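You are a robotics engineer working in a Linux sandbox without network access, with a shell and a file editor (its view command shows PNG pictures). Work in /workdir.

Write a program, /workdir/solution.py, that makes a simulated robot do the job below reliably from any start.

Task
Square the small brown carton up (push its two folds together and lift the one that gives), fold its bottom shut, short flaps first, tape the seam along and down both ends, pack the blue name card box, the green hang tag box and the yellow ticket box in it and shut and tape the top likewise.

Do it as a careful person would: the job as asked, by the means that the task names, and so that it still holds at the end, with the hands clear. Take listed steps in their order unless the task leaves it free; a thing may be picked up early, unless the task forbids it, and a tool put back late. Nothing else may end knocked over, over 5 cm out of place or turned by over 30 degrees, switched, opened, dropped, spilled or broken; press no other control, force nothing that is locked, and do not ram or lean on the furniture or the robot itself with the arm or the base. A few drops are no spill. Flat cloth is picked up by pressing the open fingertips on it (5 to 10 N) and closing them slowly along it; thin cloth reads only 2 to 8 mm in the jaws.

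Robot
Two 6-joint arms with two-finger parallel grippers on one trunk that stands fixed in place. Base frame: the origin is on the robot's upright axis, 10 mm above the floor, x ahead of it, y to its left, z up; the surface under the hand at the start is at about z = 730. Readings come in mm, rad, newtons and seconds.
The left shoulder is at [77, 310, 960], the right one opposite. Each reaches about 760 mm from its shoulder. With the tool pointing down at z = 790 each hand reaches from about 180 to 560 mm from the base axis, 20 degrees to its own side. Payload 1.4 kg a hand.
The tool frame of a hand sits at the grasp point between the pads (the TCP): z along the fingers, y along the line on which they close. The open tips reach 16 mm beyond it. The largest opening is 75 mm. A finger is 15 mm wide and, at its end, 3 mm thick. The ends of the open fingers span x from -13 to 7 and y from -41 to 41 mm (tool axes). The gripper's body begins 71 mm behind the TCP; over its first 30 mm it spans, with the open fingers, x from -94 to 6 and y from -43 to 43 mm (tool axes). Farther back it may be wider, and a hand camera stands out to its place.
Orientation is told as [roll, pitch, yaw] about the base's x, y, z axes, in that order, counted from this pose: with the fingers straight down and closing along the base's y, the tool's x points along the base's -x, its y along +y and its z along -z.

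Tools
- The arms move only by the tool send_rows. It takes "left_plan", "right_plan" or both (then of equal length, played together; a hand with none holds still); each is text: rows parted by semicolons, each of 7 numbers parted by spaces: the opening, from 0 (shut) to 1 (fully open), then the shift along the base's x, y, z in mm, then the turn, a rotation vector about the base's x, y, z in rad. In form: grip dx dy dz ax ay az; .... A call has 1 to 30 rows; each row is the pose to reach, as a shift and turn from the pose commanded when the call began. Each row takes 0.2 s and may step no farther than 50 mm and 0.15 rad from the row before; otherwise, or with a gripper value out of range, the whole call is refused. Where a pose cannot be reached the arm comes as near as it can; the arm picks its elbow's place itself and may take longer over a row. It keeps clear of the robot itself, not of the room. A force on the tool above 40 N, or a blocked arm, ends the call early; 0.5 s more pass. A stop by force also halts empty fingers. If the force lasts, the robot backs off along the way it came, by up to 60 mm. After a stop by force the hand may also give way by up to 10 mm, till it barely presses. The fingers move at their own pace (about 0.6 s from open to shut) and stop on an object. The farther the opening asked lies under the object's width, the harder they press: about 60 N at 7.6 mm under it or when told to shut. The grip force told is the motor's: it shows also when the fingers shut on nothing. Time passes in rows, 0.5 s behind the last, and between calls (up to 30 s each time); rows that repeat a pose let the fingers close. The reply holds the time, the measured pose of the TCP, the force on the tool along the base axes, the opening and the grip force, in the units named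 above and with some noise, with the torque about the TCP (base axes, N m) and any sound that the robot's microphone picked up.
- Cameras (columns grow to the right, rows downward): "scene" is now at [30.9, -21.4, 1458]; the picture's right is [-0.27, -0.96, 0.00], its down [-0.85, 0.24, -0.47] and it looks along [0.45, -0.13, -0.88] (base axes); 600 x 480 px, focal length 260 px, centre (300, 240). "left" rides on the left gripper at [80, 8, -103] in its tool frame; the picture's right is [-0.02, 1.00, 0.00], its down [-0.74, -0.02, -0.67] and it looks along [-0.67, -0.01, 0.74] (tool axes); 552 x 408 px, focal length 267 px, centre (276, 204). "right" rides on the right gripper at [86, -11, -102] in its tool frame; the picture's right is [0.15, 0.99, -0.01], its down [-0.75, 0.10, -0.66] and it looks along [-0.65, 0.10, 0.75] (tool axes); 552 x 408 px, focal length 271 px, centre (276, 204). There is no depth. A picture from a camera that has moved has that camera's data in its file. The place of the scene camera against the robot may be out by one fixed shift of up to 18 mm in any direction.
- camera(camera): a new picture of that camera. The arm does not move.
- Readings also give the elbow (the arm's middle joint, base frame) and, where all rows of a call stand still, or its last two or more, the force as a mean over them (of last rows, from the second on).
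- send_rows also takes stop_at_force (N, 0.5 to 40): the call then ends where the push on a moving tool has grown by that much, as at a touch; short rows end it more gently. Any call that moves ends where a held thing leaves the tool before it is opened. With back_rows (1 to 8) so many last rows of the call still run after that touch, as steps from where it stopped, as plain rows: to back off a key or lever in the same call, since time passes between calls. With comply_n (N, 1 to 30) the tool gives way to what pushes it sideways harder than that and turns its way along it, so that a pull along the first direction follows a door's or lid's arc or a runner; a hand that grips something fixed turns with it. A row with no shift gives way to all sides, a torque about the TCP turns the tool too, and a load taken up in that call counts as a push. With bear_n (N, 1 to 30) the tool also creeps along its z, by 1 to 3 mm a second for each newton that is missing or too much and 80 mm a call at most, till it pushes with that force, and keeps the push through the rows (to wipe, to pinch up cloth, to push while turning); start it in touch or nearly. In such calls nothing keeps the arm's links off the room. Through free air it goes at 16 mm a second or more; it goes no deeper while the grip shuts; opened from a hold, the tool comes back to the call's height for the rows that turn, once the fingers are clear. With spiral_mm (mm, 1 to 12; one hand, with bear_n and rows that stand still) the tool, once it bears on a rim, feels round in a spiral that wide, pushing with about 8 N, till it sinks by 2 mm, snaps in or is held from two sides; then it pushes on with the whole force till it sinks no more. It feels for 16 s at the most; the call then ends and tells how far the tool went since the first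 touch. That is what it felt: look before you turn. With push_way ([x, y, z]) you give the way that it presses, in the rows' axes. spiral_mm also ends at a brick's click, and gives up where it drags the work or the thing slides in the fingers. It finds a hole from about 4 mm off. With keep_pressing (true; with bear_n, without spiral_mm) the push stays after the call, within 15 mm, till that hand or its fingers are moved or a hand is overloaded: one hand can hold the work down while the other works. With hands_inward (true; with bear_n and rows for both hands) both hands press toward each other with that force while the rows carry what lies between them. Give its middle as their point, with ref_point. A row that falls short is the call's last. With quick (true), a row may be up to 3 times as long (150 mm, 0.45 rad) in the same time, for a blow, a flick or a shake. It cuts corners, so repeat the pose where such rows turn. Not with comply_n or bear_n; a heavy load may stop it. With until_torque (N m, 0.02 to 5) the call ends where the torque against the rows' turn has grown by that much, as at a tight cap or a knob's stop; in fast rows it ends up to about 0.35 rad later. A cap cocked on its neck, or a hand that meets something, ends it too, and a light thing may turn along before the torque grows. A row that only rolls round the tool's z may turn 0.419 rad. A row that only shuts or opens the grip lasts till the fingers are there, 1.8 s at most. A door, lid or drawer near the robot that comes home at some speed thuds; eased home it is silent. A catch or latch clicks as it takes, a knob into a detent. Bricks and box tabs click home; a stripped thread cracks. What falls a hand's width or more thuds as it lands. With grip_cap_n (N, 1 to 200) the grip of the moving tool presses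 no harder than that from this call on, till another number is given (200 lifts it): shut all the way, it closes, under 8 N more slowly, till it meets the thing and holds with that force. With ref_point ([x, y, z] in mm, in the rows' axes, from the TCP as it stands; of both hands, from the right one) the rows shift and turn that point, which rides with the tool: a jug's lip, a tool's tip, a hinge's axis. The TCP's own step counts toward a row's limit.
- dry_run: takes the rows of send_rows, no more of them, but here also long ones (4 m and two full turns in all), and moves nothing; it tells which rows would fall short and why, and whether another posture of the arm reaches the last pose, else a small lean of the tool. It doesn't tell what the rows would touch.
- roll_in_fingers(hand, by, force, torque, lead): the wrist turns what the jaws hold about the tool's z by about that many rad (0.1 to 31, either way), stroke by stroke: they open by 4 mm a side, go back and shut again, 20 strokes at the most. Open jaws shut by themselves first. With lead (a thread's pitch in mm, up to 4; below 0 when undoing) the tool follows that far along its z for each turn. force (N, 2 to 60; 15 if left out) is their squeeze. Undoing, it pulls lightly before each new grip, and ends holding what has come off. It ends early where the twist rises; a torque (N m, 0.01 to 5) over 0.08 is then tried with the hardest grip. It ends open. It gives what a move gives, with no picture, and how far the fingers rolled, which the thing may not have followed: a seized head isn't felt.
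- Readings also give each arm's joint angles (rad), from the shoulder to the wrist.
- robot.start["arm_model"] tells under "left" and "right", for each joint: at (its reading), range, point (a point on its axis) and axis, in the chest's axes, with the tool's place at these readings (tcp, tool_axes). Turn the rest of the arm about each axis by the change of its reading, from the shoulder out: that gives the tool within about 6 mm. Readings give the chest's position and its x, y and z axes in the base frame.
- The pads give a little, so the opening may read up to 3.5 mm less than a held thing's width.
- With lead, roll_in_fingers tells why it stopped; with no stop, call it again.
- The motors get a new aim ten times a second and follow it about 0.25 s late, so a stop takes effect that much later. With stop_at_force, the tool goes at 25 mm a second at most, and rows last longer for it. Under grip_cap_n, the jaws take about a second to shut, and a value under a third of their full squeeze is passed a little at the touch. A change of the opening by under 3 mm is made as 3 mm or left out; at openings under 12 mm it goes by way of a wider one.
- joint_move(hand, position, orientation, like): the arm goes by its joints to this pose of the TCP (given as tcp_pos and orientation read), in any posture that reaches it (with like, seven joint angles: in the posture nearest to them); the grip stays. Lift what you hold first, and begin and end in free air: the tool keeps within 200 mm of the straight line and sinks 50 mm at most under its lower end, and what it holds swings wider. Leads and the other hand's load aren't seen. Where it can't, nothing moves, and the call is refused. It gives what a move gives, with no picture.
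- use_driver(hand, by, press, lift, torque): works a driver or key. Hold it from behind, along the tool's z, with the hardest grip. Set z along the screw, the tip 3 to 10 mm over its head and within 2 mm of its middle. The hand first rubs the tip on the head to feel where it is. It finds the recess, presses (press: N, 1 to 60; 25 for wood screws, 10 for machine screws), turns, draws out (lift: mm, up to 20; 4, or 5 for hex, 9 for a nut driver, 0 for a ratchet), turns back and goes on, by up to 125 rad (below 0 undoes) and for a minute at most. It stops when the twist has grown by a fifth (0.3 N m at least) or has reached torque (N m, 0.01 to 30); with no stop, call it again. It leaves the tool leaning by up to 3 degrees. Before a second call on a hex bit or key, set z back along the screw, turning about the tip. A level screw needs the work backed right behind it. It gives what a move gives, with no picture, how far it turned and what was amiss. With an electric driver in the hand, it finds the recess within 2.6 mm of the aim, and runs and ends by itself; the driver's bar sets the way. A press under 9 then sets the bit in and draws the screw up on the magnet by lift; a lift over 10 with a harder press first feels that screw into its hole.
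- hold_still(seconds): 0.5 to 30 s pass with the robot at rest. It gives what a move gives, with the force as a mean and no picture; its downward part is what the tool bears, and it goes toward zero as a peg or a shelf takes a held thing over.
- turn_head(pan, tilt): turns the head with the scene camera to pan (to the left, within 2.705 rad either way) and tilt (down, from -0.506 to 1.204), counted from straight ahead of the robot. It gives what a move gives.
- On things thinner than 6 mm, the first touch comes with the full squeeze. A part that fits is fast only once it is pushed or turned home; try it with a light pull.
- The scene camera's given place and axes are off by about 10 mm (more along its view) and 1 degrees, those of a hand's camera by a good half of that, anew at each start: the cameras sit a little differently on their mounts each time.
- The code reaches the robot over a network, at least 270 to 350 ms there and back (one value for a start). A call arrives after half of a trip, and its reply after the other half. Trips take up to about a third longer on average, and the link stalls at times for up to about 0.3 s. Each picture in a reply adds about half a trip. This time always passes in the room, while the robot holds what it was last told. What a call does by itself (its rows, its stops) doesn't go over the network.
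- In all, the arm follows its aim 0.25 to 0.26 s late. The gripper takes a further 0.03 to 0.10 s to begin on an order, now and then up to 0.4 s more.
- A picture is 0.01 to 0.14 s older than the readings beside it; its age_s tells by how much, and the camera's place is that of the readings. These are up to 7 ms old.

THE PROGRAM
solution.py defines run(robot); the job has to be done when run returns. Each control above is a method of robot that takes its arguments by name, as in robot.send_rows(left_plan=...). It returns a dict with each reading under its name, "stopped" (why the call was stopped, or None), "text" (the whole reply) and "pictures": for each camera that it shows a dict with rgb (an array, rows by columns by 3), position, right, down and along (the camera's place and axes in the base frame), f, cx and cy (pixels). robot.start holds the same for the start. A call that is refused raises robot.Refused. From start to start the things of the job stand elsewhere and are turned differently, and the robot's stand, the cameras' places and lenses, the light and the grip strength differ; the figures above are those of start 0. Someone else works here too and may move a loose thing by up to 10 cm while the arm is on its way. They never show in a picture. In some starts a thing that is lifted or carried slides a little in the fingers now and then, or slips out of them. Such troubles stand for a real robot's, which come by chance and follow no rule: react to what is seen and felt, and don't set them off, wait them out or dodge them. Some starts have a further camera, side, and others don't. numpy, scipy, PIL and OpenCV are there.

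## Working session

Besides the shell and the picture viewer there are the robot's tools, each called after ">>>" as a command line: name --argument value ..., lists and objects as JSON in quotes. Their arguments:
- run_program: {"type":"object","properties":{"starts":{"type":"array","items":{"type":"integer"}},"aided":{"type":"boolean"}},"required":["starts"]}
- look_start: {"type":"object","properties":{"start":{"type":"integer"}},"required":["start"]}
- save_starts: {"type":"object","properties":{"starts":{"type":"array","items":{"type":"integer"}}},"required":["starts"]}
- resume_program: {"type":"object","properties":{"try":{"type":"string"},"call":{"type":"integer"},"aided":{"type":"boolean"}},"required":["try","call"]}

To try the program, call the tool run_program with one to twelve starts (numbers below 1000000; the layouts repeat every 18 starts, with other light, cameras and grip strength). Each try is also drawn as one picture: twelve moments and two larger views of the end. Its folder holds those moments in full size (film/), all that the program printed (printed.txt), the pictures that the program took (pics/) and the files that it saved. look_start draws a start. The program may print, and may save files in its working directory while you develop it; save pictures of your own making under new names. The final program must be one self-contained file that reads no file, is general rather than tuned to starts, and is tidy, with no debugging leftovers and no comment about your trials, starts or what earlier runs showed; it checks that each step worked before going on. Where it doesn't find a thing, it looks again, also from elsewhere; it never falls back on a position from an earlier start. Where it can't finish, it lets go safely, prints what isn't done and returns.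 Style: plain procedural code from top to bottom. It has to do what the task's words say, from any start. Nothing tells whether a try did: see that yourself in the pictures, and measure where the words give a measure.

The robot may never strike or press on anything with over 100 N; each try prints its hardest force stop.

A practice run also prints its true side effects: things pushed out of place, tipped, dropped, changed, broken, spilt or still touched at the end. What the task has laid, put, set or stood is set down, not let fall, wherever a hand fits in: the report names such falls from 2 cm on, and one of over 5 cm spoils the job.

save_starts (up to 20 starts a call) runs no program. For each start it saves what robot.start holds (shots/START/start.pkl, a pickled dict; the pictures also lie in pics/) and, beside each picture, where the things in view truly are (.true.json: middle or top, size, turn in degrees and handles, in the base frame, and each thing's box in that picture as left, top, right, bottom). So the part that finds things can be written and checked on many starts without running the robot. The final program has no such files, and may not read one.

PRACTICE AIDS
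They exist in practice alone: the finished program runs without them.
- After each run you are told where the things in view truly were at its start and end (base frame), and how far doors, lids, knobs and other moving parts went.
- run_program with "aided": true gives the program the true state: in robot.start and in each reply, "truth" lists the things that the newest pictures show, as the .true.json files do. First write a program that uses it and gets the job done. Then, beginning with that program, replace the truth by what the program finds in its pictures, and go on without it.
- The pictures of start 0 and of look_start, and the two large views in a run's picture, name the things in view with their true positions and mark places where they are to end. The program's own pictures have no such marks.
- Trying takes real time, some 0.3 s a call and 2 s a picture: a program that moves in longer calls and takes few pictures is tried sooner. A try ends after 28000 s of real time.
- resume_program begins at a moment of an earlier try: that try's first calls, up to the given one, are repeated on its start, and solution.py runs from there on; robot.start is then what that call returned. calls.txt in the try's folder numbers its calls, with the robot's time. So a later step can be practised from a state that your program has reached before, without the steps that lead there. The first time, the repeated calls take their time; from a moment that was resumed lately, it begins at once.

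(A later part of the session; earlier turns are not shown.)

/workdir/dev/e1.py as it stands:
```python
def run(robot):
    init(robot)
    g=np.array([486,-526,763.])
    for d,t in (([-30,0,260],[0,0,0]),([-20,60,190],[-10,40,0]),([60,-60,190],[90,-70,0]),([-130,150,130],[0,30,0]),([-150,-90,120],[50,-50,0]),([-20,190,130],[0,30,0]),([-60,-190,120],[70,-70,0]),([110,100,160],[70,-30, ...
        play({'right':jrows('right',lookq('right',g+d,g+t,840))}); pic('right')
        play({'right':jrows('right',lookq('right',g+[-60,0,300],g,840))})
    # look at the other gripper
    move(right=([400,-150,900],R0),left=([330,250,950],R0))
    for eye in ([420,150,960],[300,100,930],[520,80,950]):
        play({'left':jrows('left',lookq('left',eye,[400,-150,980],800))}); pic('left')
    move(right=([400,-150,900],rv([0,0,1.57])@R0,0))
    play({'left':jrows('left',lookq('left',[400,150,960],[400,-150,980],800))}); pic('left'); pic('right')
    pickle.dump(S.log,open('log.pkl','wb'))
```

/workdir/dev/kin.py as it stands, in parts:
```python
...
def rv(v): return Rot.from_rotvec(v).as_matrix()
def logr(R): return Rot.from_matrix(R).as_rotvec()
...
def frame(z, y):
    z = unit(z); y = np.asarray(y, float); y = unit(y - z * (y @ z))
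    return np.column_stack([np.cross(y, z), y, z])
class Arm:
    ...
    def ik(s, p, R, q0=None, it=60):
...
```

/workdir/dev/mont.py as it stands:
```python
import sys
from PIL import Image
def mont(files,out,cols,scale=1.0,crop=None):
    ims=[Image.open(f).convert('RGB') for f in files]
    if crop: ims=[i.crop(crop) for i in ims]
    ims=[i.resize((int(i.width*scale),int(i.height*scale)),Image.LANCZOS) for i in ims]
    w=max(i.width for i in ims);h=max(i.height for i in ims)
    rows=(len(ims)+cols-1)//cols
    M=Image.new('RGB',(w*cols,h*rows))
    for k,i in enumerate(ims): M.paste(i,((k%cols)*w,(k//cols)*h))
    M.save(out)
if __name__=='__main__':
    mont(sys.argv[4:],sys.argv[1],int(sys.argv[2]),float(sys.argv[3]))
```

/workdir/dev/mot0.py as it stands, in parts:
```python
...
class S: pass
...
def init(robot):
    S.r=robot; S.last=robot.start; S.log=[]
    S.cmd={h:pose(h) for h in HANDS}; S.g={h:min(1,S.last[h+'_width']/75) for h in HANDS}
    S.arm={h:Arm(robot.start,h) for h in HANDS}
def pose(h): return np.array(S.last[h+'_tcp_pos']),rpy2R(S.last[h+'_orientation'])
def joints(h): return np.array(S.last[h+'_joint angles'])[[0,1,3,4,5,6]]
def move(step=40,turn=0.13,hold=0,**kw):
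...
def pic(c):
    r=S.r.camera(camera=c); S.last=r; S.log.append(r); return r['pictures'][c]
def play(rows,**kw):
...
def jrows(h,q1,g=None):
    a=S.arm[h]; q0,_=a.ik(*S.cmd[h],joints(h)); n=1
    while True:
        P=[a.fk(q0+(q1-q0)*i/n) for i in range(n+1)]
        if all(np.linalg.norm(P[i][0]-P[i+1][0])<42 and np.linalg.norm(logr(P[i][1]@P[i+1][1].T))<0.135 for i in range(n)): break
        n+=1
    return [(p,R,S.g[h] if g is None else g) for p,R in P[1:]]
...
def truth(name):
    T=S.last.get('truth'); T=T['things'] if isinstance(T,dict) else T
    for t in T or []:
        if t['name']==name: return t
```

>>> run_program --starts '[2]' --aided true

```text
start 2: the program crashed; ended at 3 s after 2 calls; force stops 0; side effects: none; picture: runs/004_start2/film.png
truly, at the start (base frame, mm): small brown carton middle [357.0, -120.0, 735.0], turned -75.0 degrees; blue name card box middle [359.0, 54.0, 750.0], turned -6.0 degrees; small brown carton inside top [319.0, -131.0, 807.0], turned -75.0 degrees; green hang tag box middle [301.0, 190.0, 750.0], turned 82.0 degrees; yellow ticket box middle [467.0, 122.0, 750.0], turned 165.0 degrees; small brown carton left wall middle [347.0, -82.0, 742.0], turned to 2.0 degrees (shut 90.0, open 0.0); small brown carton front bottom flap middle [279.0, -142.0, 735.0], turned to 0.0 degrees (shut 90.0, open 0.0); small brown carton back wall middle [394.0, -255.0, 744.0], turned to 178.0 degrees (shut 90.0, open 0.0); small brown carton front top flap middle [436.0, -99.0, 735.0], turned to 0.0 degrees (shut 90.0, open 0.0); small brown carton left bottom flap middle [272.0, -102.0, 742.0], turned to 0.0 degrees (shut 90.0, open 0.0); small brown carton left top flap middle [421.0, -61.0,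 742.0], turned to 0.0 degrees (shut 90.0, open 0.0); small brown carton back bottom flap middle [316.0, -277.0, 744.0], turned to 0.0 degrees (shut 90.0, open 0.0); small brown carton back top flap middle [473.0, -234.0, 744.0], turned to 0.0 degrees (shut 90.0, open 0.0); leaflet middle [680.0, -180.0, 866.0], turned -84.0 degrees
truly, at the end (base frame, mm): small brown carton middle [357.0, -120.0, 735.0], turned -75.0 degrees; blue name card box middle [359.0, 54.0, 750.0], turned -6.0 degrees; small brown carton inside top [319.0, -131.0, 807.0], turned -75.0 degrees; green hang tag box middle [301.0, 190.0, 750.0], turned 82.0 degrees; yellow ticket box middle [467.0, 122.0, 750.0], turned 165.0 degrees; red tape gun middle [486.0, -526.0, 763.0], turned -41.0 degrees; small brown carton right wall middle [405.0, -294.0, 738.0], turned to 2.0 degrees (shut 90.0, open 0.0); small brown carton left wall middle [347.0, -82.0, 742.0], turned to 2.0 degrees (shut 90.0, open 0.0); small brown carton left top flap middle [421.0, -61.0, 742.0], turned to 0.0 degrees (shut 90.0, open 0.0); small brown carton right bottom flap middle [330.0, -315.0, 738.0], turned to -0.0 degrees (shut 90.0, open 0.0); small brown carton back top flap middle [473.0, -234.0, 744.0], turned to 0.0 degrees (shut 90.0, open 0.0); small brown carton left bottom flap middle [272.0, -102.0, 742.0], turned to 0.0 degrees (shut 90.0, open 0.0); small brown carton back wall middle [394.0, -255.0, 744.0], turned to 178.0 degrees (shut 90.0, open 0.0); small brown carton front top flap middle [436.0, -99.0, 735.0], turned to 0.0 degrees (shut 90.0, open 0.0); small brown carton back bottom flap middle [316.0, -277.0, 744.0], turned to 0.0 degrees (shut 90.0, open 0.0); small brown carton front bottom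 flap middle [279.0, -142.0, 735.0], turned to 0.0 degrees (shut 90.0, open 0.0)
truly, parts that move: small brown carton left wall turns from 90 (shut) to 0 (open) degrees: 2 at the start, 2 to 2 on the way, 2 at the end; small brown carton front bottom flap turns from 90 (shut) to 0 (open) degrees: 0 at the start, 0 to 0 on the way, 0 at the end; small brown carton back wall turns from 90 (shut) to 0 (open) degrees: 178 at the start, 178 to 178 on the way, 178 at the end; small brown carton front top flap turns from 90 (shut) to 0 (open) degrees: 0 at the start, 0 to 0 on the way, 0 at the end; small brown carton left bottom flap turns from 90 (shut) to 0 (open) degrees: 0 at the start, 0 to 0 on the way, 0 at the end; small brown carton left top flap turns from 90 (shut) to 0 (open) degrees: 0 at the start, 0 to 0 on the way, 0 at the end; small brown carton back bottom flap turns from 90 (shut) to 0 (open) degrees: 0 at the start, 0 to 0 on the way, 0 at the end; small brown carton back top flap turns from 90 (shut) to 0 (open) degrees: 0 at the start, 0 to 0 on the way, 0 at the end
look cost 0.13875746514134235
right at [ 500.1 -477.1  904.4] err [3.37 3.63 1.66] [ 0.25 -1.13 -0.25] F [3.1, -1.1, 0.5] q [-0.22  0.98  0.73  1.42  1.81 -1.03]
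look cost 0.12478440886498075
Traceback (most recent call last):
  File "solution.py", line 121, in run
    play({'right':jrows('right',lookq('right',g+[-60,0,300],g,840))})
                  ~~~~~^^^^^^^^^^^^^^^^^^^^^^^^^^^^^^^^^^^^^^^^^^^^
  File "solution.py", line 96, in jrows
    a=S.arm[h]; q0,_=a.ik(*S.cmd[h],joints(h)); n=1
                                    ~~~~~~^^^
  File "solution.py", line 58, in joints
    def joints(h): return np.array(S.last[h+'_joint angles'])[[0,1,3,4,5,6]]
                                   ~~~~~~^^^^^^^^^^^^^^^^^^^
KeyError: 'right_joint angles'
```

```bash
cd /workdir; sed -i "s/r=S.r.camera(camera=c); S.last=r; S.log.append(r)/r=S.r.camera(camera=c); S.last={**S.last,**r}; S.log.append(S.last)/" dev/mot0.py; cat dev/kin.py dev/mot0.py dev/e1.py > solution.py
```

```text
(no output)
```

>>> run_program --starts '[2]' --aided true

```text
start 2: the program ran to its end; ended at 70 s after 35 calls; force stops 0; side effects: none; picture: runs/005_start2/film.png
truly, at the start (base frame, mm): small brown carton middle [357.0, -120.0, 735.0], turned -75.0 degrees; blue name card box middle [359.0, 54.0, 750.0], turned -6.0 degrees; small brown carton inside top [319.0, -131.0, 807.0], turned -75.0 degrees; green hang tag box middle [301.0, 190.0, 750.0], turned 82.0 degrees; yellow ticket box middle [467.0, 122.0, 750.0], turned 165.0 degrees; small brown carton left wall middle [347.0, -82.0, 742.0], turned to 2.0 degrees (shut 90.0, open 0.0); small brown carton front bottom flap middle [279.0, -142.0, 735.0], turned to 0.0 degrees (shut 90.0, open 0.0); small brown carton back wall middle [394.0, -255.0, 744.0], turned to 178.0 degrees (shut 90.0, open 0.0); small brown carton front top flap middle [436.0, -99.0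, 735.0], turned to 0.0 degrees (shut 90.0, open 0.0); small brown carton left bottom flap middle [272.0, -102.0, 742.0], turned to 0.0 degrees (shut 90.0, open 0.0); small brown carton left top flap middle [421.0, -61.0, 742.0], turned to 0.0 degrees (shut 90.0, open 0.0); small brown carton back bottom flap middle [316.0, -277.0, 744.0], turned to 0.0 degrees (shut 90.0, open 0.0); small brown carton back top flap middle [473.0, -234.0, 744.0], turned to 0.0 degrees (shut 90.0, open 0.0); leaflet middle [680.0, -180.0, 866.0], turned -84.0 degrees
truly, at the end (base frame, mm): blue name card box middle [359.0, 54.0, 750.0], turned -6.0 degrees; small brown carton inside top [319.0, -131.0, 807.0], turned -75.0 degrees; green hang tag box middle [301.0, 190.0, 750.0], turned 82.0 degrees; yellow ticket box middle [467.0, 122.0, 750.0], turned 165.0 degrees; small brown carton front top flap middle [436.0, -99.0, 735.0], turned to 0.0 degrees (shut 90.0, open 0.0); small brown carton left wall middle [347.0, -82.0, 742.0], turned to 2.0 degrees (shut 90.0, open 0.0); small brown carton left top flap middle [421.0, -61.0, 742.0], turned to 0.0 degrees (shut 90.0, open 0.0); small brown carton back wall middle [394.0, -255.0, 744.0], turned to 178.0 degrees (shut 90.0, open 0.0); small brown carton back top flap middle [473.0, -234.0, 744.0], turned to 0.0 degrees (shut 90.0, open 0.0); small brown carton front bottom flap middle [279.0, -142.0, 735.0], turned to 0.0 degrees (shut 90.0, open 0.0); small brown carton left bottom flap middle [272.0, -102.0, 742.0], turned to 0.0 degrees (shut 90.0, open 0.0); small brown carton back bottom flap middle [316.0, -277.0, 744.0], turned to 0.0 degrees (shut 90.0, open 0.0); leaflet middle [680.0, -180.0, 866.0], turned -84.0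 degrees; red tape gun middle [486.0, -526.0, 763.0], turned -41.0 degrees
truly, parts that move: small brown carton left wall turns from 90 (shut) to 0 (open) degrees: 2 at the start, 2 to 2 on the way, 2 at the end; small brown carton front bottom flap turns from 90 (shut) to 0 (open) degrees: 0 at the start, 0 to 0 on the way, 0 at the end; small brown carton back wall turns from 90 (shut) to 0 (open) degrees: 178 at the start, 178 to 178 on the way, 178 at the end; small brown carton front top flap turns from 90 (shut) to 0 (open) degrees: 0 at the start, 0 to 0 on the way, 0 at the end; small brown carton left bottom flap turns from 90 (shut) to 0 (open) degrees: 0 at the start, 0 to 0 on the way, 0 at the end; small brown carton left top flap turns from 90 (shut) to 0 (open) degrees: 0 at the start, 0 to 0 on the way, 0 at the end; small brown carton back bottom flap turns from 90 (shut) to 0 (open) degrees: 0 at the start, 0 to 0 on the way, 0 at the end; small brown carton back top flap turns from 90 (shut) to 0 (open) degrees: 0 at the start, 0 to 0 on the way, 0 at the end
t 0.12478440886498075
right at [ 480.7 -483.2  951. ] err [ 0.84 -0.27  3.83] [-0.93 -0.71 -0.17] F [1.4, 0.3, -0.5] q [-0.25  0.82  0.83  1.43  1.8  -0.98]
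look cost 0.036548186903803646
right at [ 466.6 -628.2  858.1] err [ 0.02 -0.26  6.13] [-0.82  0.09  0.31] F [-3.0, 5.7, -0.7] q [-0.91  1.19  0.66  1.12  0.72 -0.17]
look cost 0.12478440886498075
right at [ 481.2 -483.7  937.8] err [ 1.34 -0.77 -9.37] [ 0.43  0.31 -0.49] F [-0.4, -0.4, -0.8] q [-0.26  0.85  0.83  1.42  1.78 -0.98]
look cost 0.09074910428808194
right at [ 521.1 -449.3  845.3] err [-0.11 -2.11  4.62] [ 0.59 -0.29 -0.13] F [-5.2, -0.2, -0.1] q [-0.14  1.23  0.51  1.45  2.26  0.73]
look cost 0.12478440886498075
right at [ 480.1 -481.3  939.7] err [ 0.24  1.63 -7.47] [-0.31  0.73 -0.45] F [1.7, -0.2, -0.4] q [-0.25  0.85  0.83  1.43  1.8  -0.98]
look cost 0.29464223944047824
right at [ 513.7 -616.6  856.8] err [ 1.15 -0.24  1.7 ] [-0.33  0.07 -0.34] F [1.7, -1.1, -1.6] q [-0.73  1.28  0.32  1.4   0.91 -1.47]
look cost 0.12478440886498075
right at [ 482.1 -483.6  939.8] err [ 2.24 -0.67 -7.37] [0.5  0.15 0.32] F [-3.3, 0.4, -1.4] q [-0.26  0.84  0.83  1.42  1.78 -1.  ]
look cost 0.3788591229611533
right at [ 556.7 -536.   864.8] err [1.06 3.46 2.55] [ 0.35 -0.17  0.57] F [-2.7, 0.6, -0.4] q [-0.4   1.22  0.37  1.43  1.96  1.71]
look cost 0.12478440886498075
right at [ 481.5 -485.4  940.1] err [ 1.64 -2.47 -7.07] [-0.42  0.26 -0.73] F [6.3, -1.1, 1.9] q [-0.26  0.85  0.82  1.42  1.8  -0.98]
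left at [330.9 250.6 947.6] err [ 0.9  0.6 -2.4] [0.4  0.63 0.23] F [1.8, -0.5, 0.0] q [0.16 0.2  1.74 1.22 1.58 0.16]
right at [ 398.7 -151.   896.1] err [-1.3 -1.  -3.9] [-0.58  0.69  0.4 ] F [3.9, 1.3, 0.1] q [0.37 0.58 1.4  1.17 1.58 0.37]
look cost 0.13471619110525274
left at [ 409.6   35.  1004.4] err [1.23 2.14 3.85] [ 0.05 -0.35  0.64] F [-0.3, 0.9, 0.9] q [ 0.33  0.2   1.89  0.27  0.45 -0.78]
look cost 0.012113041263726669
left at [338.5  -5.1 978.8] err [ 1.32  0.7  -5.09] [0.67 0.51 0.02] F [2.4, -0.4, 0.0] q [ 0.67 -0.1   2.54 -0.64  1.13 -0.17]
look cost 0.23115708876563296
left at [434.6 -10.9 971.9] err [-1.9  -0.8   2.44] [-0.    0.52  0.28] F [-0.8, 0.1, 0.5] q [ 0.38  0.6   2.22 -1.43  0.29 -1.11]
right at [ 400.3 -152.1  896.2] err [ 0.3 -2.1 -3.8] [-0.57  0.81 -0.69] F [3.4, 1.6, -0.5] q [ 0.51  0.51  1.52  1.13  1.57 -1.04]
look cost 0.10377024957539421
left at [398.4  30.7 991.6] err [-2.36 -1.69 -9.17] [ 0.24  0.83 -0.5 ] F [-2.6, -1.7, -1.4] q [ 0.35  0.21  1.92  0.23  0.46 -0.62]
```

```bash
cd /workdir; ls runs/005_start2 runs/005_start2/pics/*.png; python3 dev/mont.py dev/m1.png 3 1.1 $(ls runs/005_start2/pics/*right.png | tail -n +2); python3 dev/mont.py dev/m2.png 2 1.2 $(ls runs/005_start2/pics/*left.png | tail -n +2)
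```

```text
runs/005_start2/pics/000_left.png
runs/005_start2/pics/000_right.png
runs/005_start2/pics/000_scene.png
runs/005_start2/pics/002_right.png
runs/005_start2/pics/006_right.png
runs/005_start2/pics/009_right.png
runs/005_start2/pics/013_right.png
runs/005_start2/pics/017_right.png
runs/005_start2/pics/021_right.png
runs/005_start2/pics/025_right.png
runs/005_start2/pics/030_right.png
runs/005_start2/pics/036_left.png
runs/005_start2/pics/038_left.png
runs/005_start2/pics/041_left.png
runs/005_start2/pics/045_left.png
runs/005_start2/pics/046_right.png

runs/005_start2:
calls.txt
film
film.png
log.pkl
pics
printed.txt
solution.py
```

View /workdir/dev/m1.png

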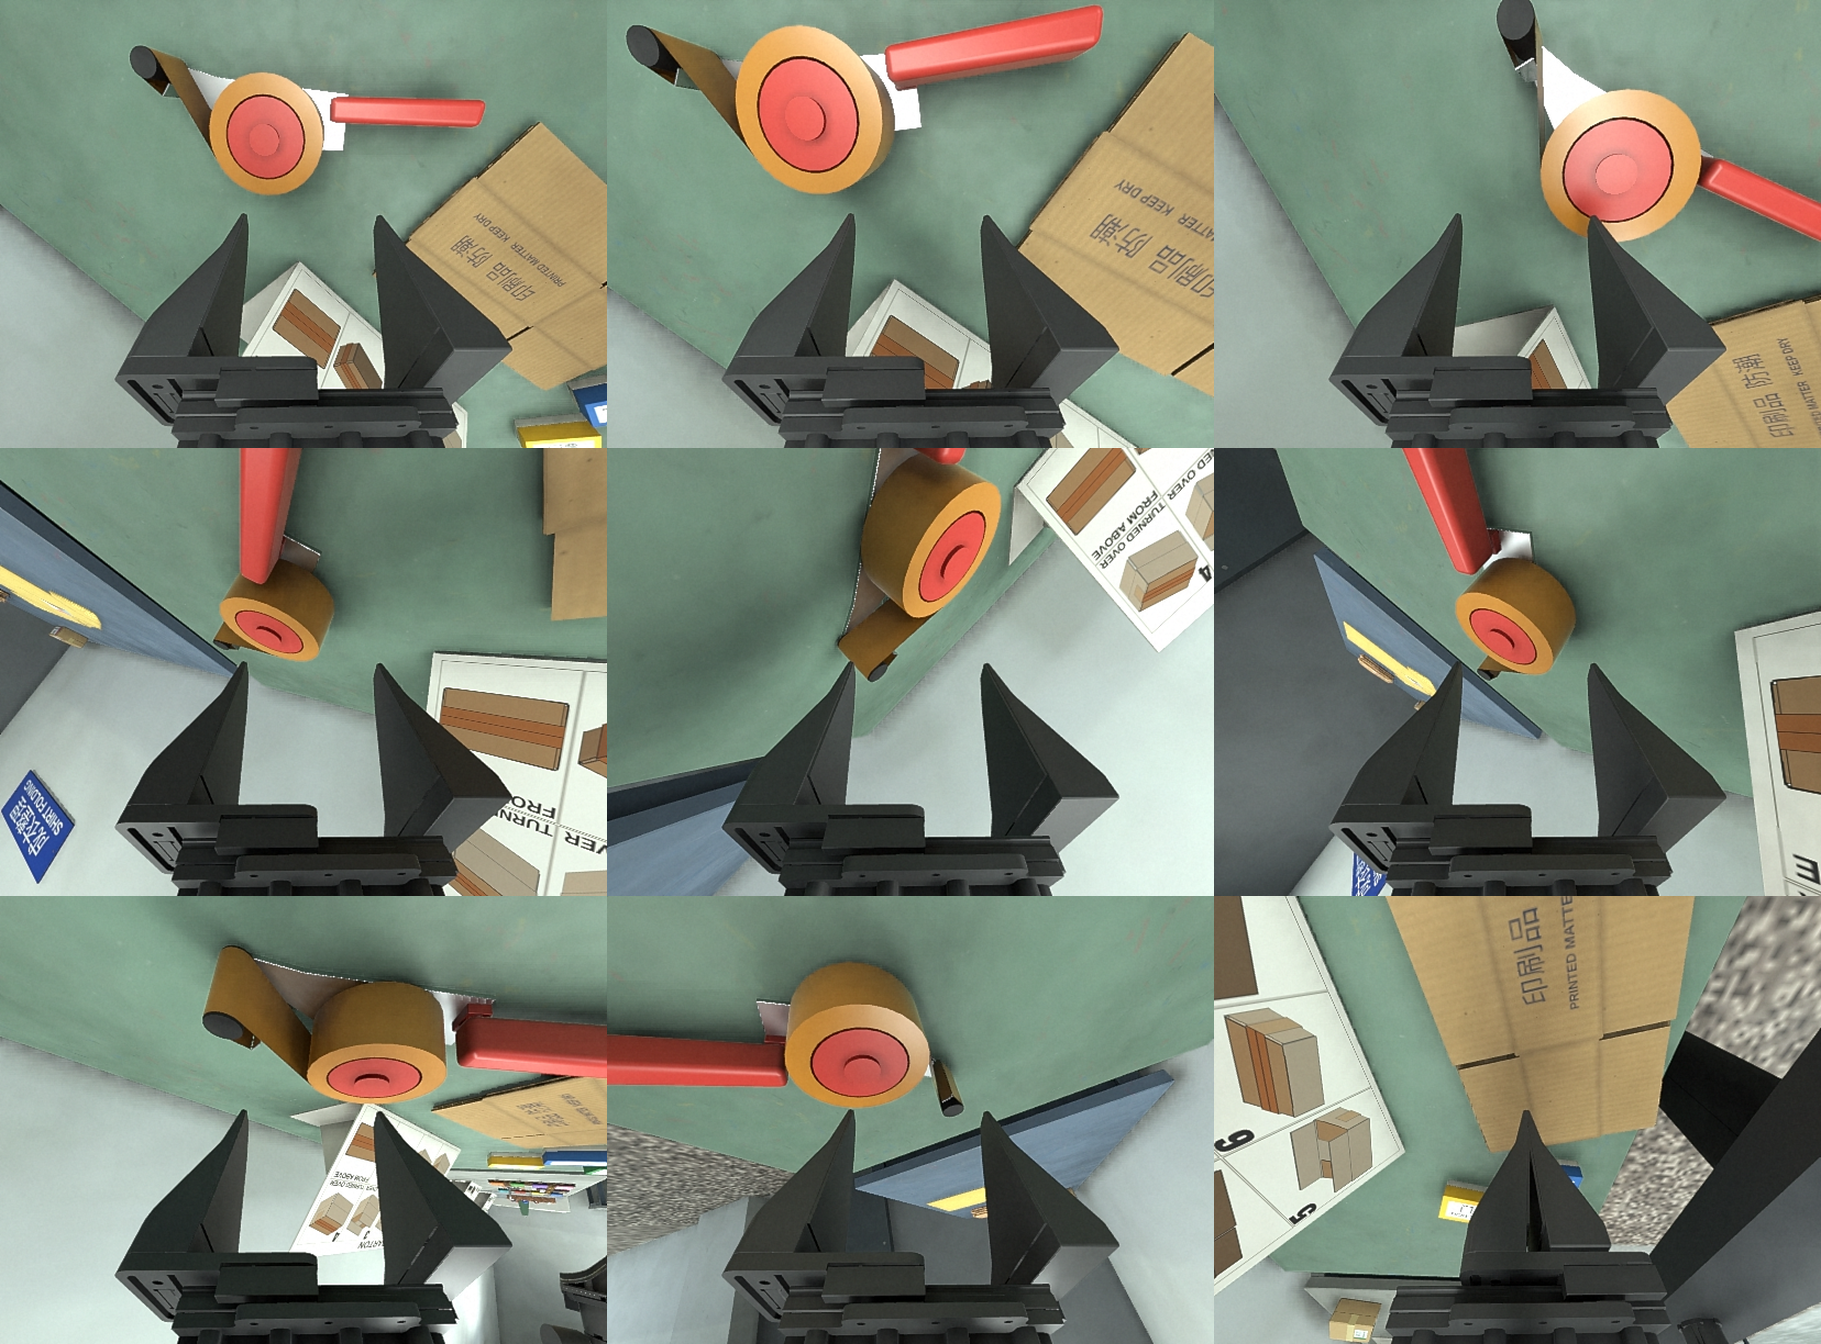

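View /workdir/dev/m2.png

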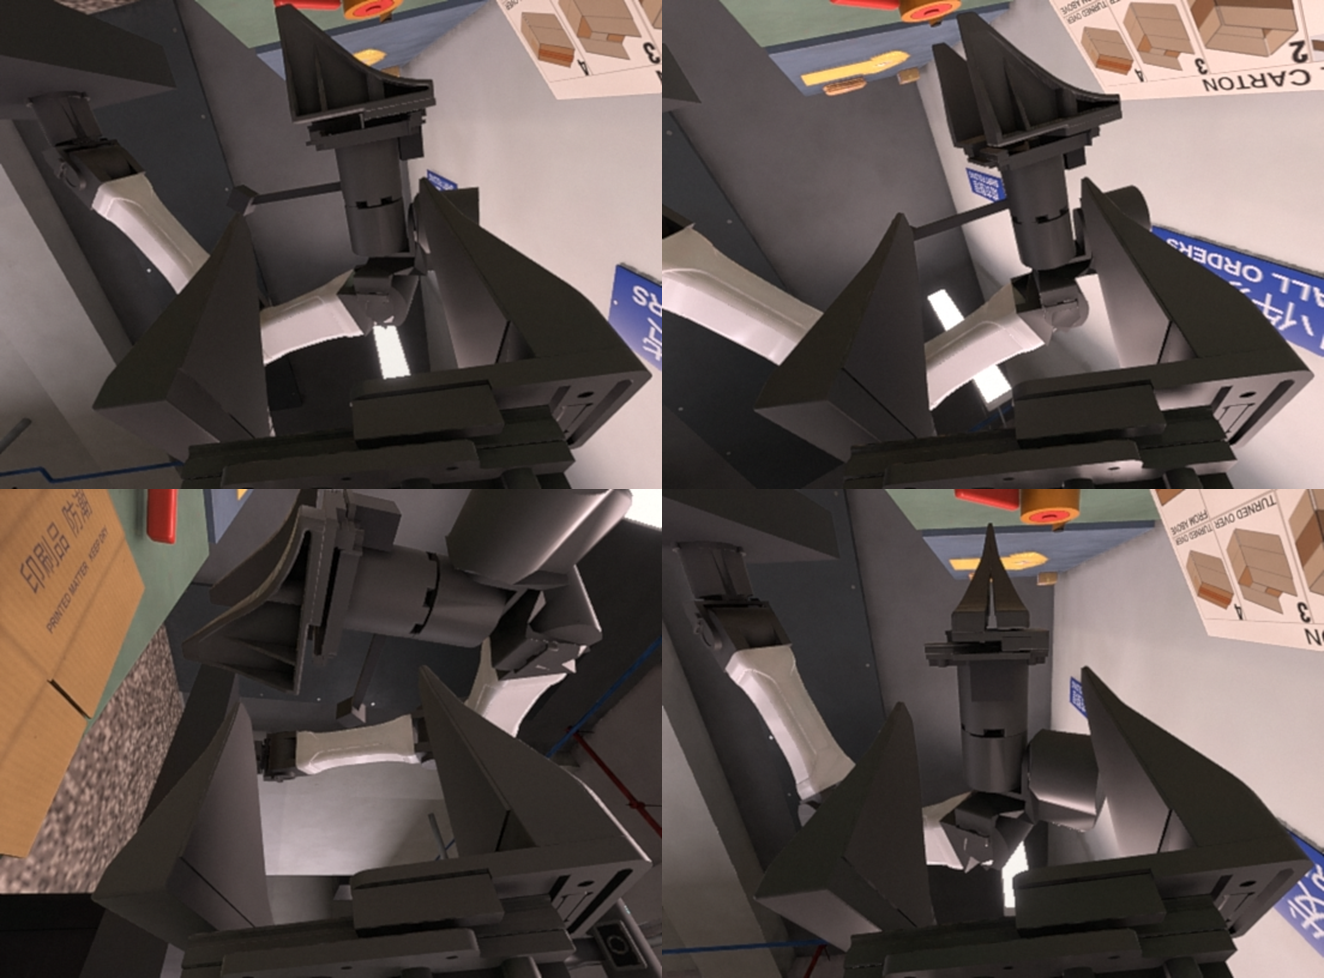

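```bash
cd /workdir
cat >> dev/mot0.py <<'E'
Z=np.array([0,0,1.]); TIP=np.array([-3,0,16.])
def tp(tip,R,g=0): return (np.array(tip,float)-R@TIP,R,g)
def tip(h):
    p,R=pose(h); return p+R@TIP
def jmove(**kw):
    rows={}
    for h,t in kw.items():
        q,e=S.arm[h].ik(t[0],t[1],joints(h))
        if e>1: q,e=S.arm[h].ik(t[0],t[1])
        if e>1: print('IK FAIL',h,e,q)
        rows[h]=jrows(h,q,t[2])
    return play(rows)
def angles(tag='',cam='scene'):
    pic(cam); T=S.last['truth']; T=T['things'] if isinstance(T,dict) else T
    o=[]
    for t in T:
        n=t['name']
        if 'now' in t and 'carton' in n: o.append(''.join(w[0] for w in n.split()[3:])+'=%d'%t['now'])
        if n=='small brown carton': o.append('C%s y%s t%s'%(t['centre'],t['yaw'],t['tilt']))
    print('##',tag,S.last['time_s'],' '.join(sorted(o)))
def rows_to(h,pts,step=10,turn=0.1):
    p0,R0_=S.cmd[h]; out=[]
    for p,R,g in pts:
        w=logr(R@R0_.T); n=max(1,int(np.ceil(max(np.linalg.norm(p-p0)/step,np.linalg.norm(w)/turn))))
        out+=[(p0+(p-p0)*i/n,rv(w*i/n)@R0_,g) for i in range(1,n+1)]; p0,R0_=p,R
    return out
E
cat > dev/e2.py <<'E'
def run(robot):
    init(robot)
    c=np.array([332,-135,737.]); a=np.radians(-93); u=np.array([np.cos(a),np.sin(a),0]); 
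    t=np.radians(50)
    RL=frame(u*np.sin(t)-Z*np.cos(t),-u); RR=frame(-u*np.sin(t)-Z*np.cos(t),-u)
    jmove(left=tp(c-125*u+60*Z,RL),right=tp(c+270*u+60*Z,RR))
    move(left=tp(c-125*u+10*Z,RL),right=tp(c+270*u+10*Z,RR),step=10)
    for d in (0,-6,-12): move(left=tp(c-125*u+d*Z,RL),right=tp(c+270*u+d*Z,RR),step=3)
    angles('down'); pic('left'); pic('right')
    move(left=tp(c-110*u-6*Z,RL),right=tp(c+235*u-4*Z,RR),step=3)
    angles('pushed'); pic('right')
    H=c+110*u+2*Z
    for A in ((5,10,15,20),(30,40,50),(60,70,80,90)):
        play({'right':rows_to('right',[tp(H+(122-d*0.15)*(u*np.cos(np.radians(d))+Z*np.sin(np.radians(d))),RR) for d in A],6)})
        angles(str(A))
    for d in (100,120,140):
        play({'right':rows_to('right',[tp(H+108*(u*np.cos(np.radians(x))+Z*np.sin(np.radians(x))),RR) for x in range(90,d+1,10)],8)})
        angles('at %d'%d)
        play({'right':rows_to('right',[tp(H+108*(u*np.cos(np.radians(x))+Z*np.sin(np.radians(x))),RR) for x in range(d,29,-10)],15)})
        angles('released')
        play({'right':rows_to('right',[tp(H+108*(u*np.cos(np.radians(x))+Z*np.sin(np.radians(x))),RR) for x in range(30,91 if d<140 else 31,10)],15)})
    robot.hold_still(seconds=10); angles('later')
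E
cat dev/kin.py dev/mot0.py dev/e2.py > solution.py
```

```text
(no output)
```

>>> run_program --starts '[4]' --aided true

```text
start 4: the program ran to its end; ended at 70 s after 34 calls; force stops 0; side effects: small carton is still touched; picture: runs/006_start4/film.png
truly, at the start (base frame, mm): small brown carton middle [332.0, -135.0, 739.0], turned -93.0 degrees; blue name card box middle [216.0, 116.0, 753.0], turned -56.0 degrees; small brown carton inside top [293.0, -133.0, 810.0], turned -93.0 degrees; green hang tag box middle [467.0, 128.0, 753.0], turned -155.0 degrees; yellow ticket box middle [349.0, 198.0, 753.0], turned 151.0 degrees; small brown carton left wall middle [334.0, -95.0, 745.0], turned to 2.0 degrees (shut 90.0, open 0.0); small brown carton left bottom flap middle [257.0, -91.0, 745.0], turned to 0.0 degrees (shut 90.0, open 0.0); small brown carton front bottom flap middle [251.0, -131.0, 739.0], turned to 0.0 degrees (shut 90.0, open 0.0); small brown carton left top flap middle [412.0, -100.0, 745.0], turned to 0.0 degrees (shut 90.0, open 0.0); small brown carton front top flap middle [413.0, -140.0, 739.0], turned to 0.0 degrees (shut 90.0, open 0.0); small brown carton back wall middle [324.0, -275.0, 747.0], turned to 178.0 degrees (shut 90.0, open 0.0); small brown carton back bottom flap middle [243.0, -270.0, 747.0], turned to 0.0 degrees (shut 90.0, open 0.0); small brown carton back top flap middle [405.0, -280.0, 747.0], turned to 0.0 degrees (shut 90.0, open 0.0); leaflet middle [698.0, -227.0, 870.0], turned -92.0 degrees
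truly, at the end (base frame, mm): small brown carton middle [335.0, -132.0, 740.0], turned -95.0 degrees; blue name card box middle [216.0, 116.0, 753.0], turned -56.0 degrees; small brown carton inside top [296.0, -130.0, 812.0], turned -95.0 degrees; green hang tag box middle [470.0, 124.0, 753.0], turned -153.0 degrees; yellow ticket box middle [349.0, 198.0, 753.0], turned 151.0 degrees; small brown carton right wall middle [319.0, -312.0, 740.0], turned to 2.0 degrees (shut 90.0, open 0.0); small brown carton left wall middle [339.0, -92.0, 747.0], turned to 2.0 degrees (shut 90.0, open 0.0); small brown carton back wall middle [322.0, -272.0, 747.0], turned to 178.0 degrees (shut 90.0, open 0.0); small brown carton right bottom flap middle [242.0, -304.0, 740.0], turned to -0.0 degrees (shut 90.0, open 0.0); small brown carton left top flap middle [416.0, -99.0, 747.0], turned to 0.0 degrees (shut 90.0, open 0.0); small brown carton right top flap middle [396.0, -319.0, 740.0], turned to -0.0 degrees (shut 90.0, open 0.0); small brown carton back bottom flap middle [241.0, -264.0, 747.0], turned to 0.0 degrees (shut 90.0, open 0.0); small brown carton left bottom flap middle [262.0, -85.0, 747.0], turned to 0.0 degrees (shut 90.0, open 0.0); small brown carton back top flap middle [403.0, -279.0, 747.0], turned to 0.0 degrees (shut 90.0, open 0.0); small brown carton front top flap middle [416.0, -140.0, 740.0], turned to -0.0 degrees (shut 90.0, open 0.0); small brown carton front bottom flap middle [254.0, -125.0, 740.0], turned to -0.0 degrees (shut 90.0, open 0.0)
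truly, parts that move: small brown carton left wall turns from 90 (shut) to 0 (open) degrees: 2 at the start, 2 to 2 on the way, 2 at the end; small brown carton left bottom flap turns from 90 (shut) to 0 (open) degrees: 0 at the start, 0 to 0 on the way, 0 at the end; small brown carton front bottom flap turns from 90 (shut) to 0 (open) degrees: 0 at the start, 0 to 0 on the way, -0 at the end; small brown carton left top flap turns from 90 (shut) to 0 (open) degrees: 0 at the start, 0 to 0 on the way, 0 at the end; small brown carton front top flap turns from 90 (shut) to 0 (open) degrees: 0 at the start, 0 to 0 on the way, -0 at the end; small brown carton back wall turns from 90 (shut) to 0 (open) degrees: 178 at the start, 178 to 178 on the way, 178 at the end; small brown carton back bottom flap turns from 90 (shut) to 0 (open) degrees: 0 at the start, 0 to 0 on the way, 0 at the end; small brown carton back top flap turns from 90 (shut) to 0 (open) degrees: 0 at the start, 0 to 0 on the way, 0 at the end
ltf=0 lw=2 rbf=0 rw=2
right at [ 317.3 -333.7  831.9] err [-1.45 -3.27 -5.1 ] [-0.37  0.25  0.42] F [1.3, -2.2, -0.9] q [-0.5   0.65  1.87  1.1   0.82 -0.65]
## (30, 40, 50) 20.5 C[335.0, -132.0, 741.0] y-95.0 t1 bbf=0 btf=0 bw=178 fbf=0 ftf=0 lbf=0 ltf=0 lw=2 rbf=0 rw=2
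right at [ 321.6 -259.6  855. ] err [-1.01 -2.67 -2.78] [-0.35  0.71  0.31] F [2.6, -2.5, -0.3] q [-0.28  0.47  2.03  0.92  0.74 -0.36]
## (60, 70, 80, 90) 24.9 C[335.0, -132.0, 741.0] y-95.0 t1 bbf=0 btf=0 bw=178 fbf=0 ftf=0 lbf=0 ltf=0 lw=2 rbf=0 rw=2
right at [ 322.8 -240.   853.3] err [-0.79 -1.8  -2.34] [-0.46  0.71  0.31] F [1.2, -1.2, -1.2] q [-0.22  0.45  2.08  0.83  0.73 -0.27]
## at 100 27.0 C[335.0, -132.0, 740.0] y-95.0 t1 bbf=0 btf=0 bw=178 fbf=0 ftf=0 lbf=0 ltf=0 lw=2 rbf=0 rw=2
right at [ 316.7 -346.6  806.9] err [-1.01  3.73  3.62] [ 0.45  0.49 -0.1 ] F [-2.1, 1.8, 1.1] q [-0.54  0.75  1.84  1.07  0.83 -0.69]
## released 31.3 C[335.0, -132.0, 740.0] y-95.0 t1 bbf=0 btf=0 bw=178 fbf=0 ftf=0 lbf=0 ltf=0 lw=2 rbf=0 rw=2
right at [ 321.6 -259.5  854.4] err [-1.01 -2.57 -2.88] [-0.35  0.71  0.31] F [1.5, -0.5, -0.3] q [-0.28  0.47  2.04  0.91  0.74 -0.36]
right at [ 326.6 -205.7  840.2] err [ 1.17 -2.69 -2.62] [-0.6   0.32  0.19] F [0.7, -0.4, 0.5] q [-0.11  0.44  2.15  0.63  0.71 -0.1 ]
## at 120 37.9 C[335.0, -132.0, 740.0] y-95.0 t1 bbf=0 btf=0 bw=178 fbf=0 ftf=0 lbf=0 ltf=0 lw=2 rbf=0 rw=2
right at [ 317.1 -346.5  807.4] err [-0.61  3.83  4.12] [ 0.33  0.38 -0.1 ] F [-1.0, 1.4, 1.3] q [-0.54  0.75  1.84  1.07  0.83 -0.69]
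## released 43.0 C[335.0, -132.0, 740.0] y-95.0 t1 bbf=0 btf=0 bw=178 fbf=0 ftf=0 lbf=0 ltf=0 lw=2 rbf=0 rw=2
right at [ 322.5 -259.7  854.3] err [-0.11 -2.77 -2.98] [-0.35  0.71  0.31] F [1.2, -1.9, -1.0] q [-0.28  0.48  2.03  0.92  0.74 -0.36]
right at [ 330.5 -177.4  821.1] err [ 3.56 -3.09  2.39] [-0.54 -0.78  0.19] F [0.6, -1.1, 0.3] q [-0.02  0.47  2.21  0.41  0.71  0.05]
## at 140 50.9 C[335.0, -132.0, 740.0] y-95.0 t1 bbf=0 btf=0 bw=178 fbf=0 ftf=0 lbf=0 ltf=0 lw=2 rbf=0 rw=2
right at [ 317.9 -346.4  807.1] err [0.19 3.93 3.82] [ 0.31  0.16 -0.09] F [-1.5, 1.1, -0.2] q [-0.54  0.75  1.84  1.07  0.82 -0.69]
## released 56.7 C[335.0, -132.0, 740.0] y-95.0 t1 bbf=0 btf=0 bw=178 fbf=0 ftf=0 lbf=0 ltf=0 lw=2 rbf=0 rw=2
right at [ 317.9 -346.3  807.2] err [0.19 4.03 3.92] [ 0.31  0.16 -0.09] F [-0.2, 1.7, 0.8] q [-0.54  0.75  1.84  1.07  0.82 -0.69]
## later 58.2 C[335.0, -132.0, 740.0] y-95.0 t1 bbf=0 btf=0 bw=178 fbf=0 ftf=0 lbf=0 ltf=0 lw=2 rbf=0 rw=2
```

```bash
cd /workdir; d=$(ls -d runs/* | tail -1); cut -c1-150 $d/printed.txt;  python3 -c "
import sys,glob; sys.path.insert(0,'dev')
from mont import mont
mont(sorted(glob.glob('$d/pics/*.png'))[3:],'dev/m1.png',4,0.85,(50,60,550,380))"
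```

```text
left at [342.3   2.7 813.3] err [6.11 0.47 6.02] [ 0.06 -0.81  0.31] F [0.4, 0.3, 1.8] q [0.48 0.61 2.05 0.01 0.81 0.62]
right at [ 316.7 -418.8  809.2] err [ 2.47 -2.09  1.92] [-1.08 -0.23  0.08] F [-0.1, 0.8, 1.4] q [-0.7   0.87  1.57  1.3   0.92 -0.86]
left at [340.4   2.3 765.5] err [4.21 0.07 8.22] [-0.36 -1.01  0.08] F [-1.1, 1.3, 2.6] q [ 0.48  0.76  2.06 -0.15  0.8   0.62]
right at [ 315.  -411.   782.4] err [ 0.77  5.71 25.12] [ 2.12  0.56 -0.79] F [-2.4, 3.7, 9.3] q [-0.7   0.96  1.57  1.26  0.89 -0.87]
left at [343.5  -3.5 764.3] err [ 7.31 -5.73 17.02] [-2.12 -2.52 -0.65] F [-1.0, 0.3, 6.7] q [ 0.49  0.78  2.05 -0.21  0.79  0.62]
right at [ 315.4 -410.7  783.8] err [ 1.17  6.01 36.52] [ 2.96  1.14 -0.93] F [-2.8, 2.7, 15.1] q [-0.7   0.98  1.55  1.28  0.88 -0.87]
left at [346.5  -7.6 762.7] err [10.31 -9.83 21.42] [-3.33 -3.41 -1.22] F [-1.1, -0.7, 6.3] q [ 0.49  0.8   2.04 -0.24  0.77  0.62]
right at [ 315.8 -410.2  784. ] err [ 1.57  6.51 42.72] [ 3.07  1.14 -0.82] F [-3.7, 1.3, 18.2] q [-0.7   0.98  1.55  1.29  0.88 -0.87]
left at [348.3 -10.6 760.1] err [ 12.11 -12.83  24.82] [-4.2  -4.26 -1.57] F [-1.8, -0.2, 7.4] q [ 0.49  0.81  2.03 -0.26  0.77  0.62]
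right at [ 315.6 -410.2  784.7] err [ 1.37  6.51 49.42] [ 3.38  1.52 -0.95] F [-3.8, 1.6, 20.3] q [-0.7   0.99  1.54  1.3   0.88 -0.87]
## down 8.7 C[332.0, -135.0, 739.0] y-93.0 t0 bbf=0 btf=0 bw=178 fbf=0 ftf=0 lbf=0 ltf=0 lw=2
left at [347.5 -19.1 756.5] err [12.1  -6.35 15.22] [-2.83 -3.85 -0.93] F [-1.8, 0.0, 4.5] q [ 0.52  0.83  2.02 -0.27  0.8   0.65]
right at [ 327.5 -394.8  776.3] err [ 11.44 -13.04  33.02] [ 0.56 -2.11 -1.97] F [-3.0, -5.4, 19.7] q [-0.65  0.92  1.66  1.13  0.84 -0.8 ]
## pushed 13.3 C[332.0, -135.0, 739.0] y-93.0 t0 bbf=0 btf=0 bw=178 fbf=0 ftf=0 lbf=0 ltf=0 lw=2 rbf=0 rw=2
right at [ 317.7 -370.2  784.8] err [ 0.95 -1.6  -5.18] [ 0.18 -0.3   0.02] F [1.9, -0.4, -1.4] q [-0.6   0.85  1.76  1.09  0.85 -0.76]
## (5, 10, 15, 20) 16.8 C[335.0, -131.0, 741.0] y-95.0 t1 bbf=0 btf=0 bw=178 fbf=0 ftf=0 lbf=0 ltf=0 lw=2 rbf=0 rw=2
right at [ 317.3 -333.7  831.9] err [-1.45 -3.27 -5.1 ] [-0.37  0.25  0.42] F [1.3, -2.2, -0.9] q [-0.5   0.65  1.87  1.1   0.82 -0.65]
## (30, 40, 50) 20.5 C[335.0, -132.0, 741.0] y-95.0 t1 bbf=0 btf=0 bw=178 fbf=0 ftf=0 lbf=0 ltf=0 lw=2 rbf=0 rw=2
right at [ 321.6 -259.6  855. ] err [-1.01 -2.67 -2.78] [-0.35  0.71  0.31] F [2.6, -2.5, -0.3] q [-0.28  0.47  2.03  0.92  0.74 -0.36]
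## (60, 70, 80, 90) 24.9 C[335.0, -132.0, 741.0] y-95.0 t1 bbf=0 btf=0 bw=178 fbf=0 ftf=0 lbf=0 ltf=0 lw=2 rbf=0 rw=2
right at [ 322.8 -240.   853.3] err [-0.79 -1.8  -2.34] [-0.46  0.71  0.31] F [1.2, -1.2, -1.2] q [-0.22  0.45  2.08  0.83  0.73 -0.27]
## at 100 27.0 C[335.0, -132.0, 740.0] y-95.0 t1 bbf=0 btf=0 bw=178 fbf=0 ftf=0 lbf=0 ltf=0 lw=2 rbf=0 rw=2
right at [ 316.7 -346.6  806.9] err [-1.01  3.73  3.62] [ 0.45  0.49 -0.1 ] F [-2.1, 1.8, 1.1] q [-0.54  0.75  1.84  1.07  0.83 -0.69]
## released 31.3 C[335.0, -132.0, 740.0] y-95.0 t1 bbf=0 btf=0 bw=178 fbf=0 ftf=0 lbf=0 ltf=0 lw=2 rbf=0 rw=2
right at [ 321.6 -259.5  854.4] err [-1.01 -2.57 -2.88] [-0.35  0.71  0.31] F [1.5, -0.5, -0.3] q [-0.28  0.47  2.04  0.91  0.74 -0.36]
right at [ 326.6 -205.7  840.2] err [ 1.17 -2.69 -2.62] [-0.6   0.32  0.19] F [0.7, -0.4, 0.5] q [-0.11  0.44  2.15  0.63  0.71 -0.1 ]
## at 120 37.9 C[335.0, -132.0, 740.0] y-95.0 t1 bbf=0 btf=0 bw=178 fbf=0 ftf=0 lbf=0 ltf=0 lw=2 rbf=0 rw=2
right at [ 317.1 -346.5  807.4] err [-0.61  3.83  4.12] [ 0.33  0.38 -0.1 ] F [-1.0, 1.4, 1.3] q [-0.54  0.75  1.84  1.07  0.83 -0.69]
## released 43.0 C[335.0, -132.0, 740.0] y-95.0 t1 bbf=0 btf=0 bw=178 fbf=0 ftf=0 lbf=0 ltf=0 lw=2 rbf=0 rw=2
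right at [ 322.5 -259.7  854.3] err [-0.11 -2.77 -2.98] [-0.35  0.71  0.31] F [1.2, -1.9, -1.0] q [-0.28  0.48  2.03  0.92  0.74 -0.36]
right at [ 330.5 -177.4  821.1] err [ 3.56 -3.09  2.39] [-0.54 -0.78  0.19] F [0.6, -1.1, 0.3] q [-0.02  0.47  2.21  0.41  0.71  0.05]
## at 140 50.9 C[335.0, -132.0, 740.0] y-95.0 t1 bbf=0 btf=0 bw=178 fbf=0 ftf=0 lbf=0 ltf=0 lw=2 rbf=0 rw=2
right at [ 317.9 -346.4  807.1] err [0.19 3.93 3.82] [ 0.31  0.16 -0.09] F [-1.5, 1.1, -0.2] q [-0.54  0.75  1.84  1.07  0.82 -0.69]
## released 56.7 C[335.0, -132.0, 740.0] y-95.0 t1 bbf=0 btf=0 bw=178 fbf=0 ftf=0 lbf=0 ltf=0 lw=2 rbf=0 rw=2
right at [ 317.9 -346.3  807.2] err [0.19 4.03 3.92] [ 0.31  0.16 -0.09] F [-0.2, 1.7, 0.8] q [-0.54  0.75  1.84  1.07  0.82 -0.69]
## later 58.2 C[335.0, -132.0, 740.0] y-95.0 t1 bbf=0 btf=0 bw=178 fbf=0 ftf=0 lbf=0 ltf=0 lw=2 rbf=0 rw=2
```

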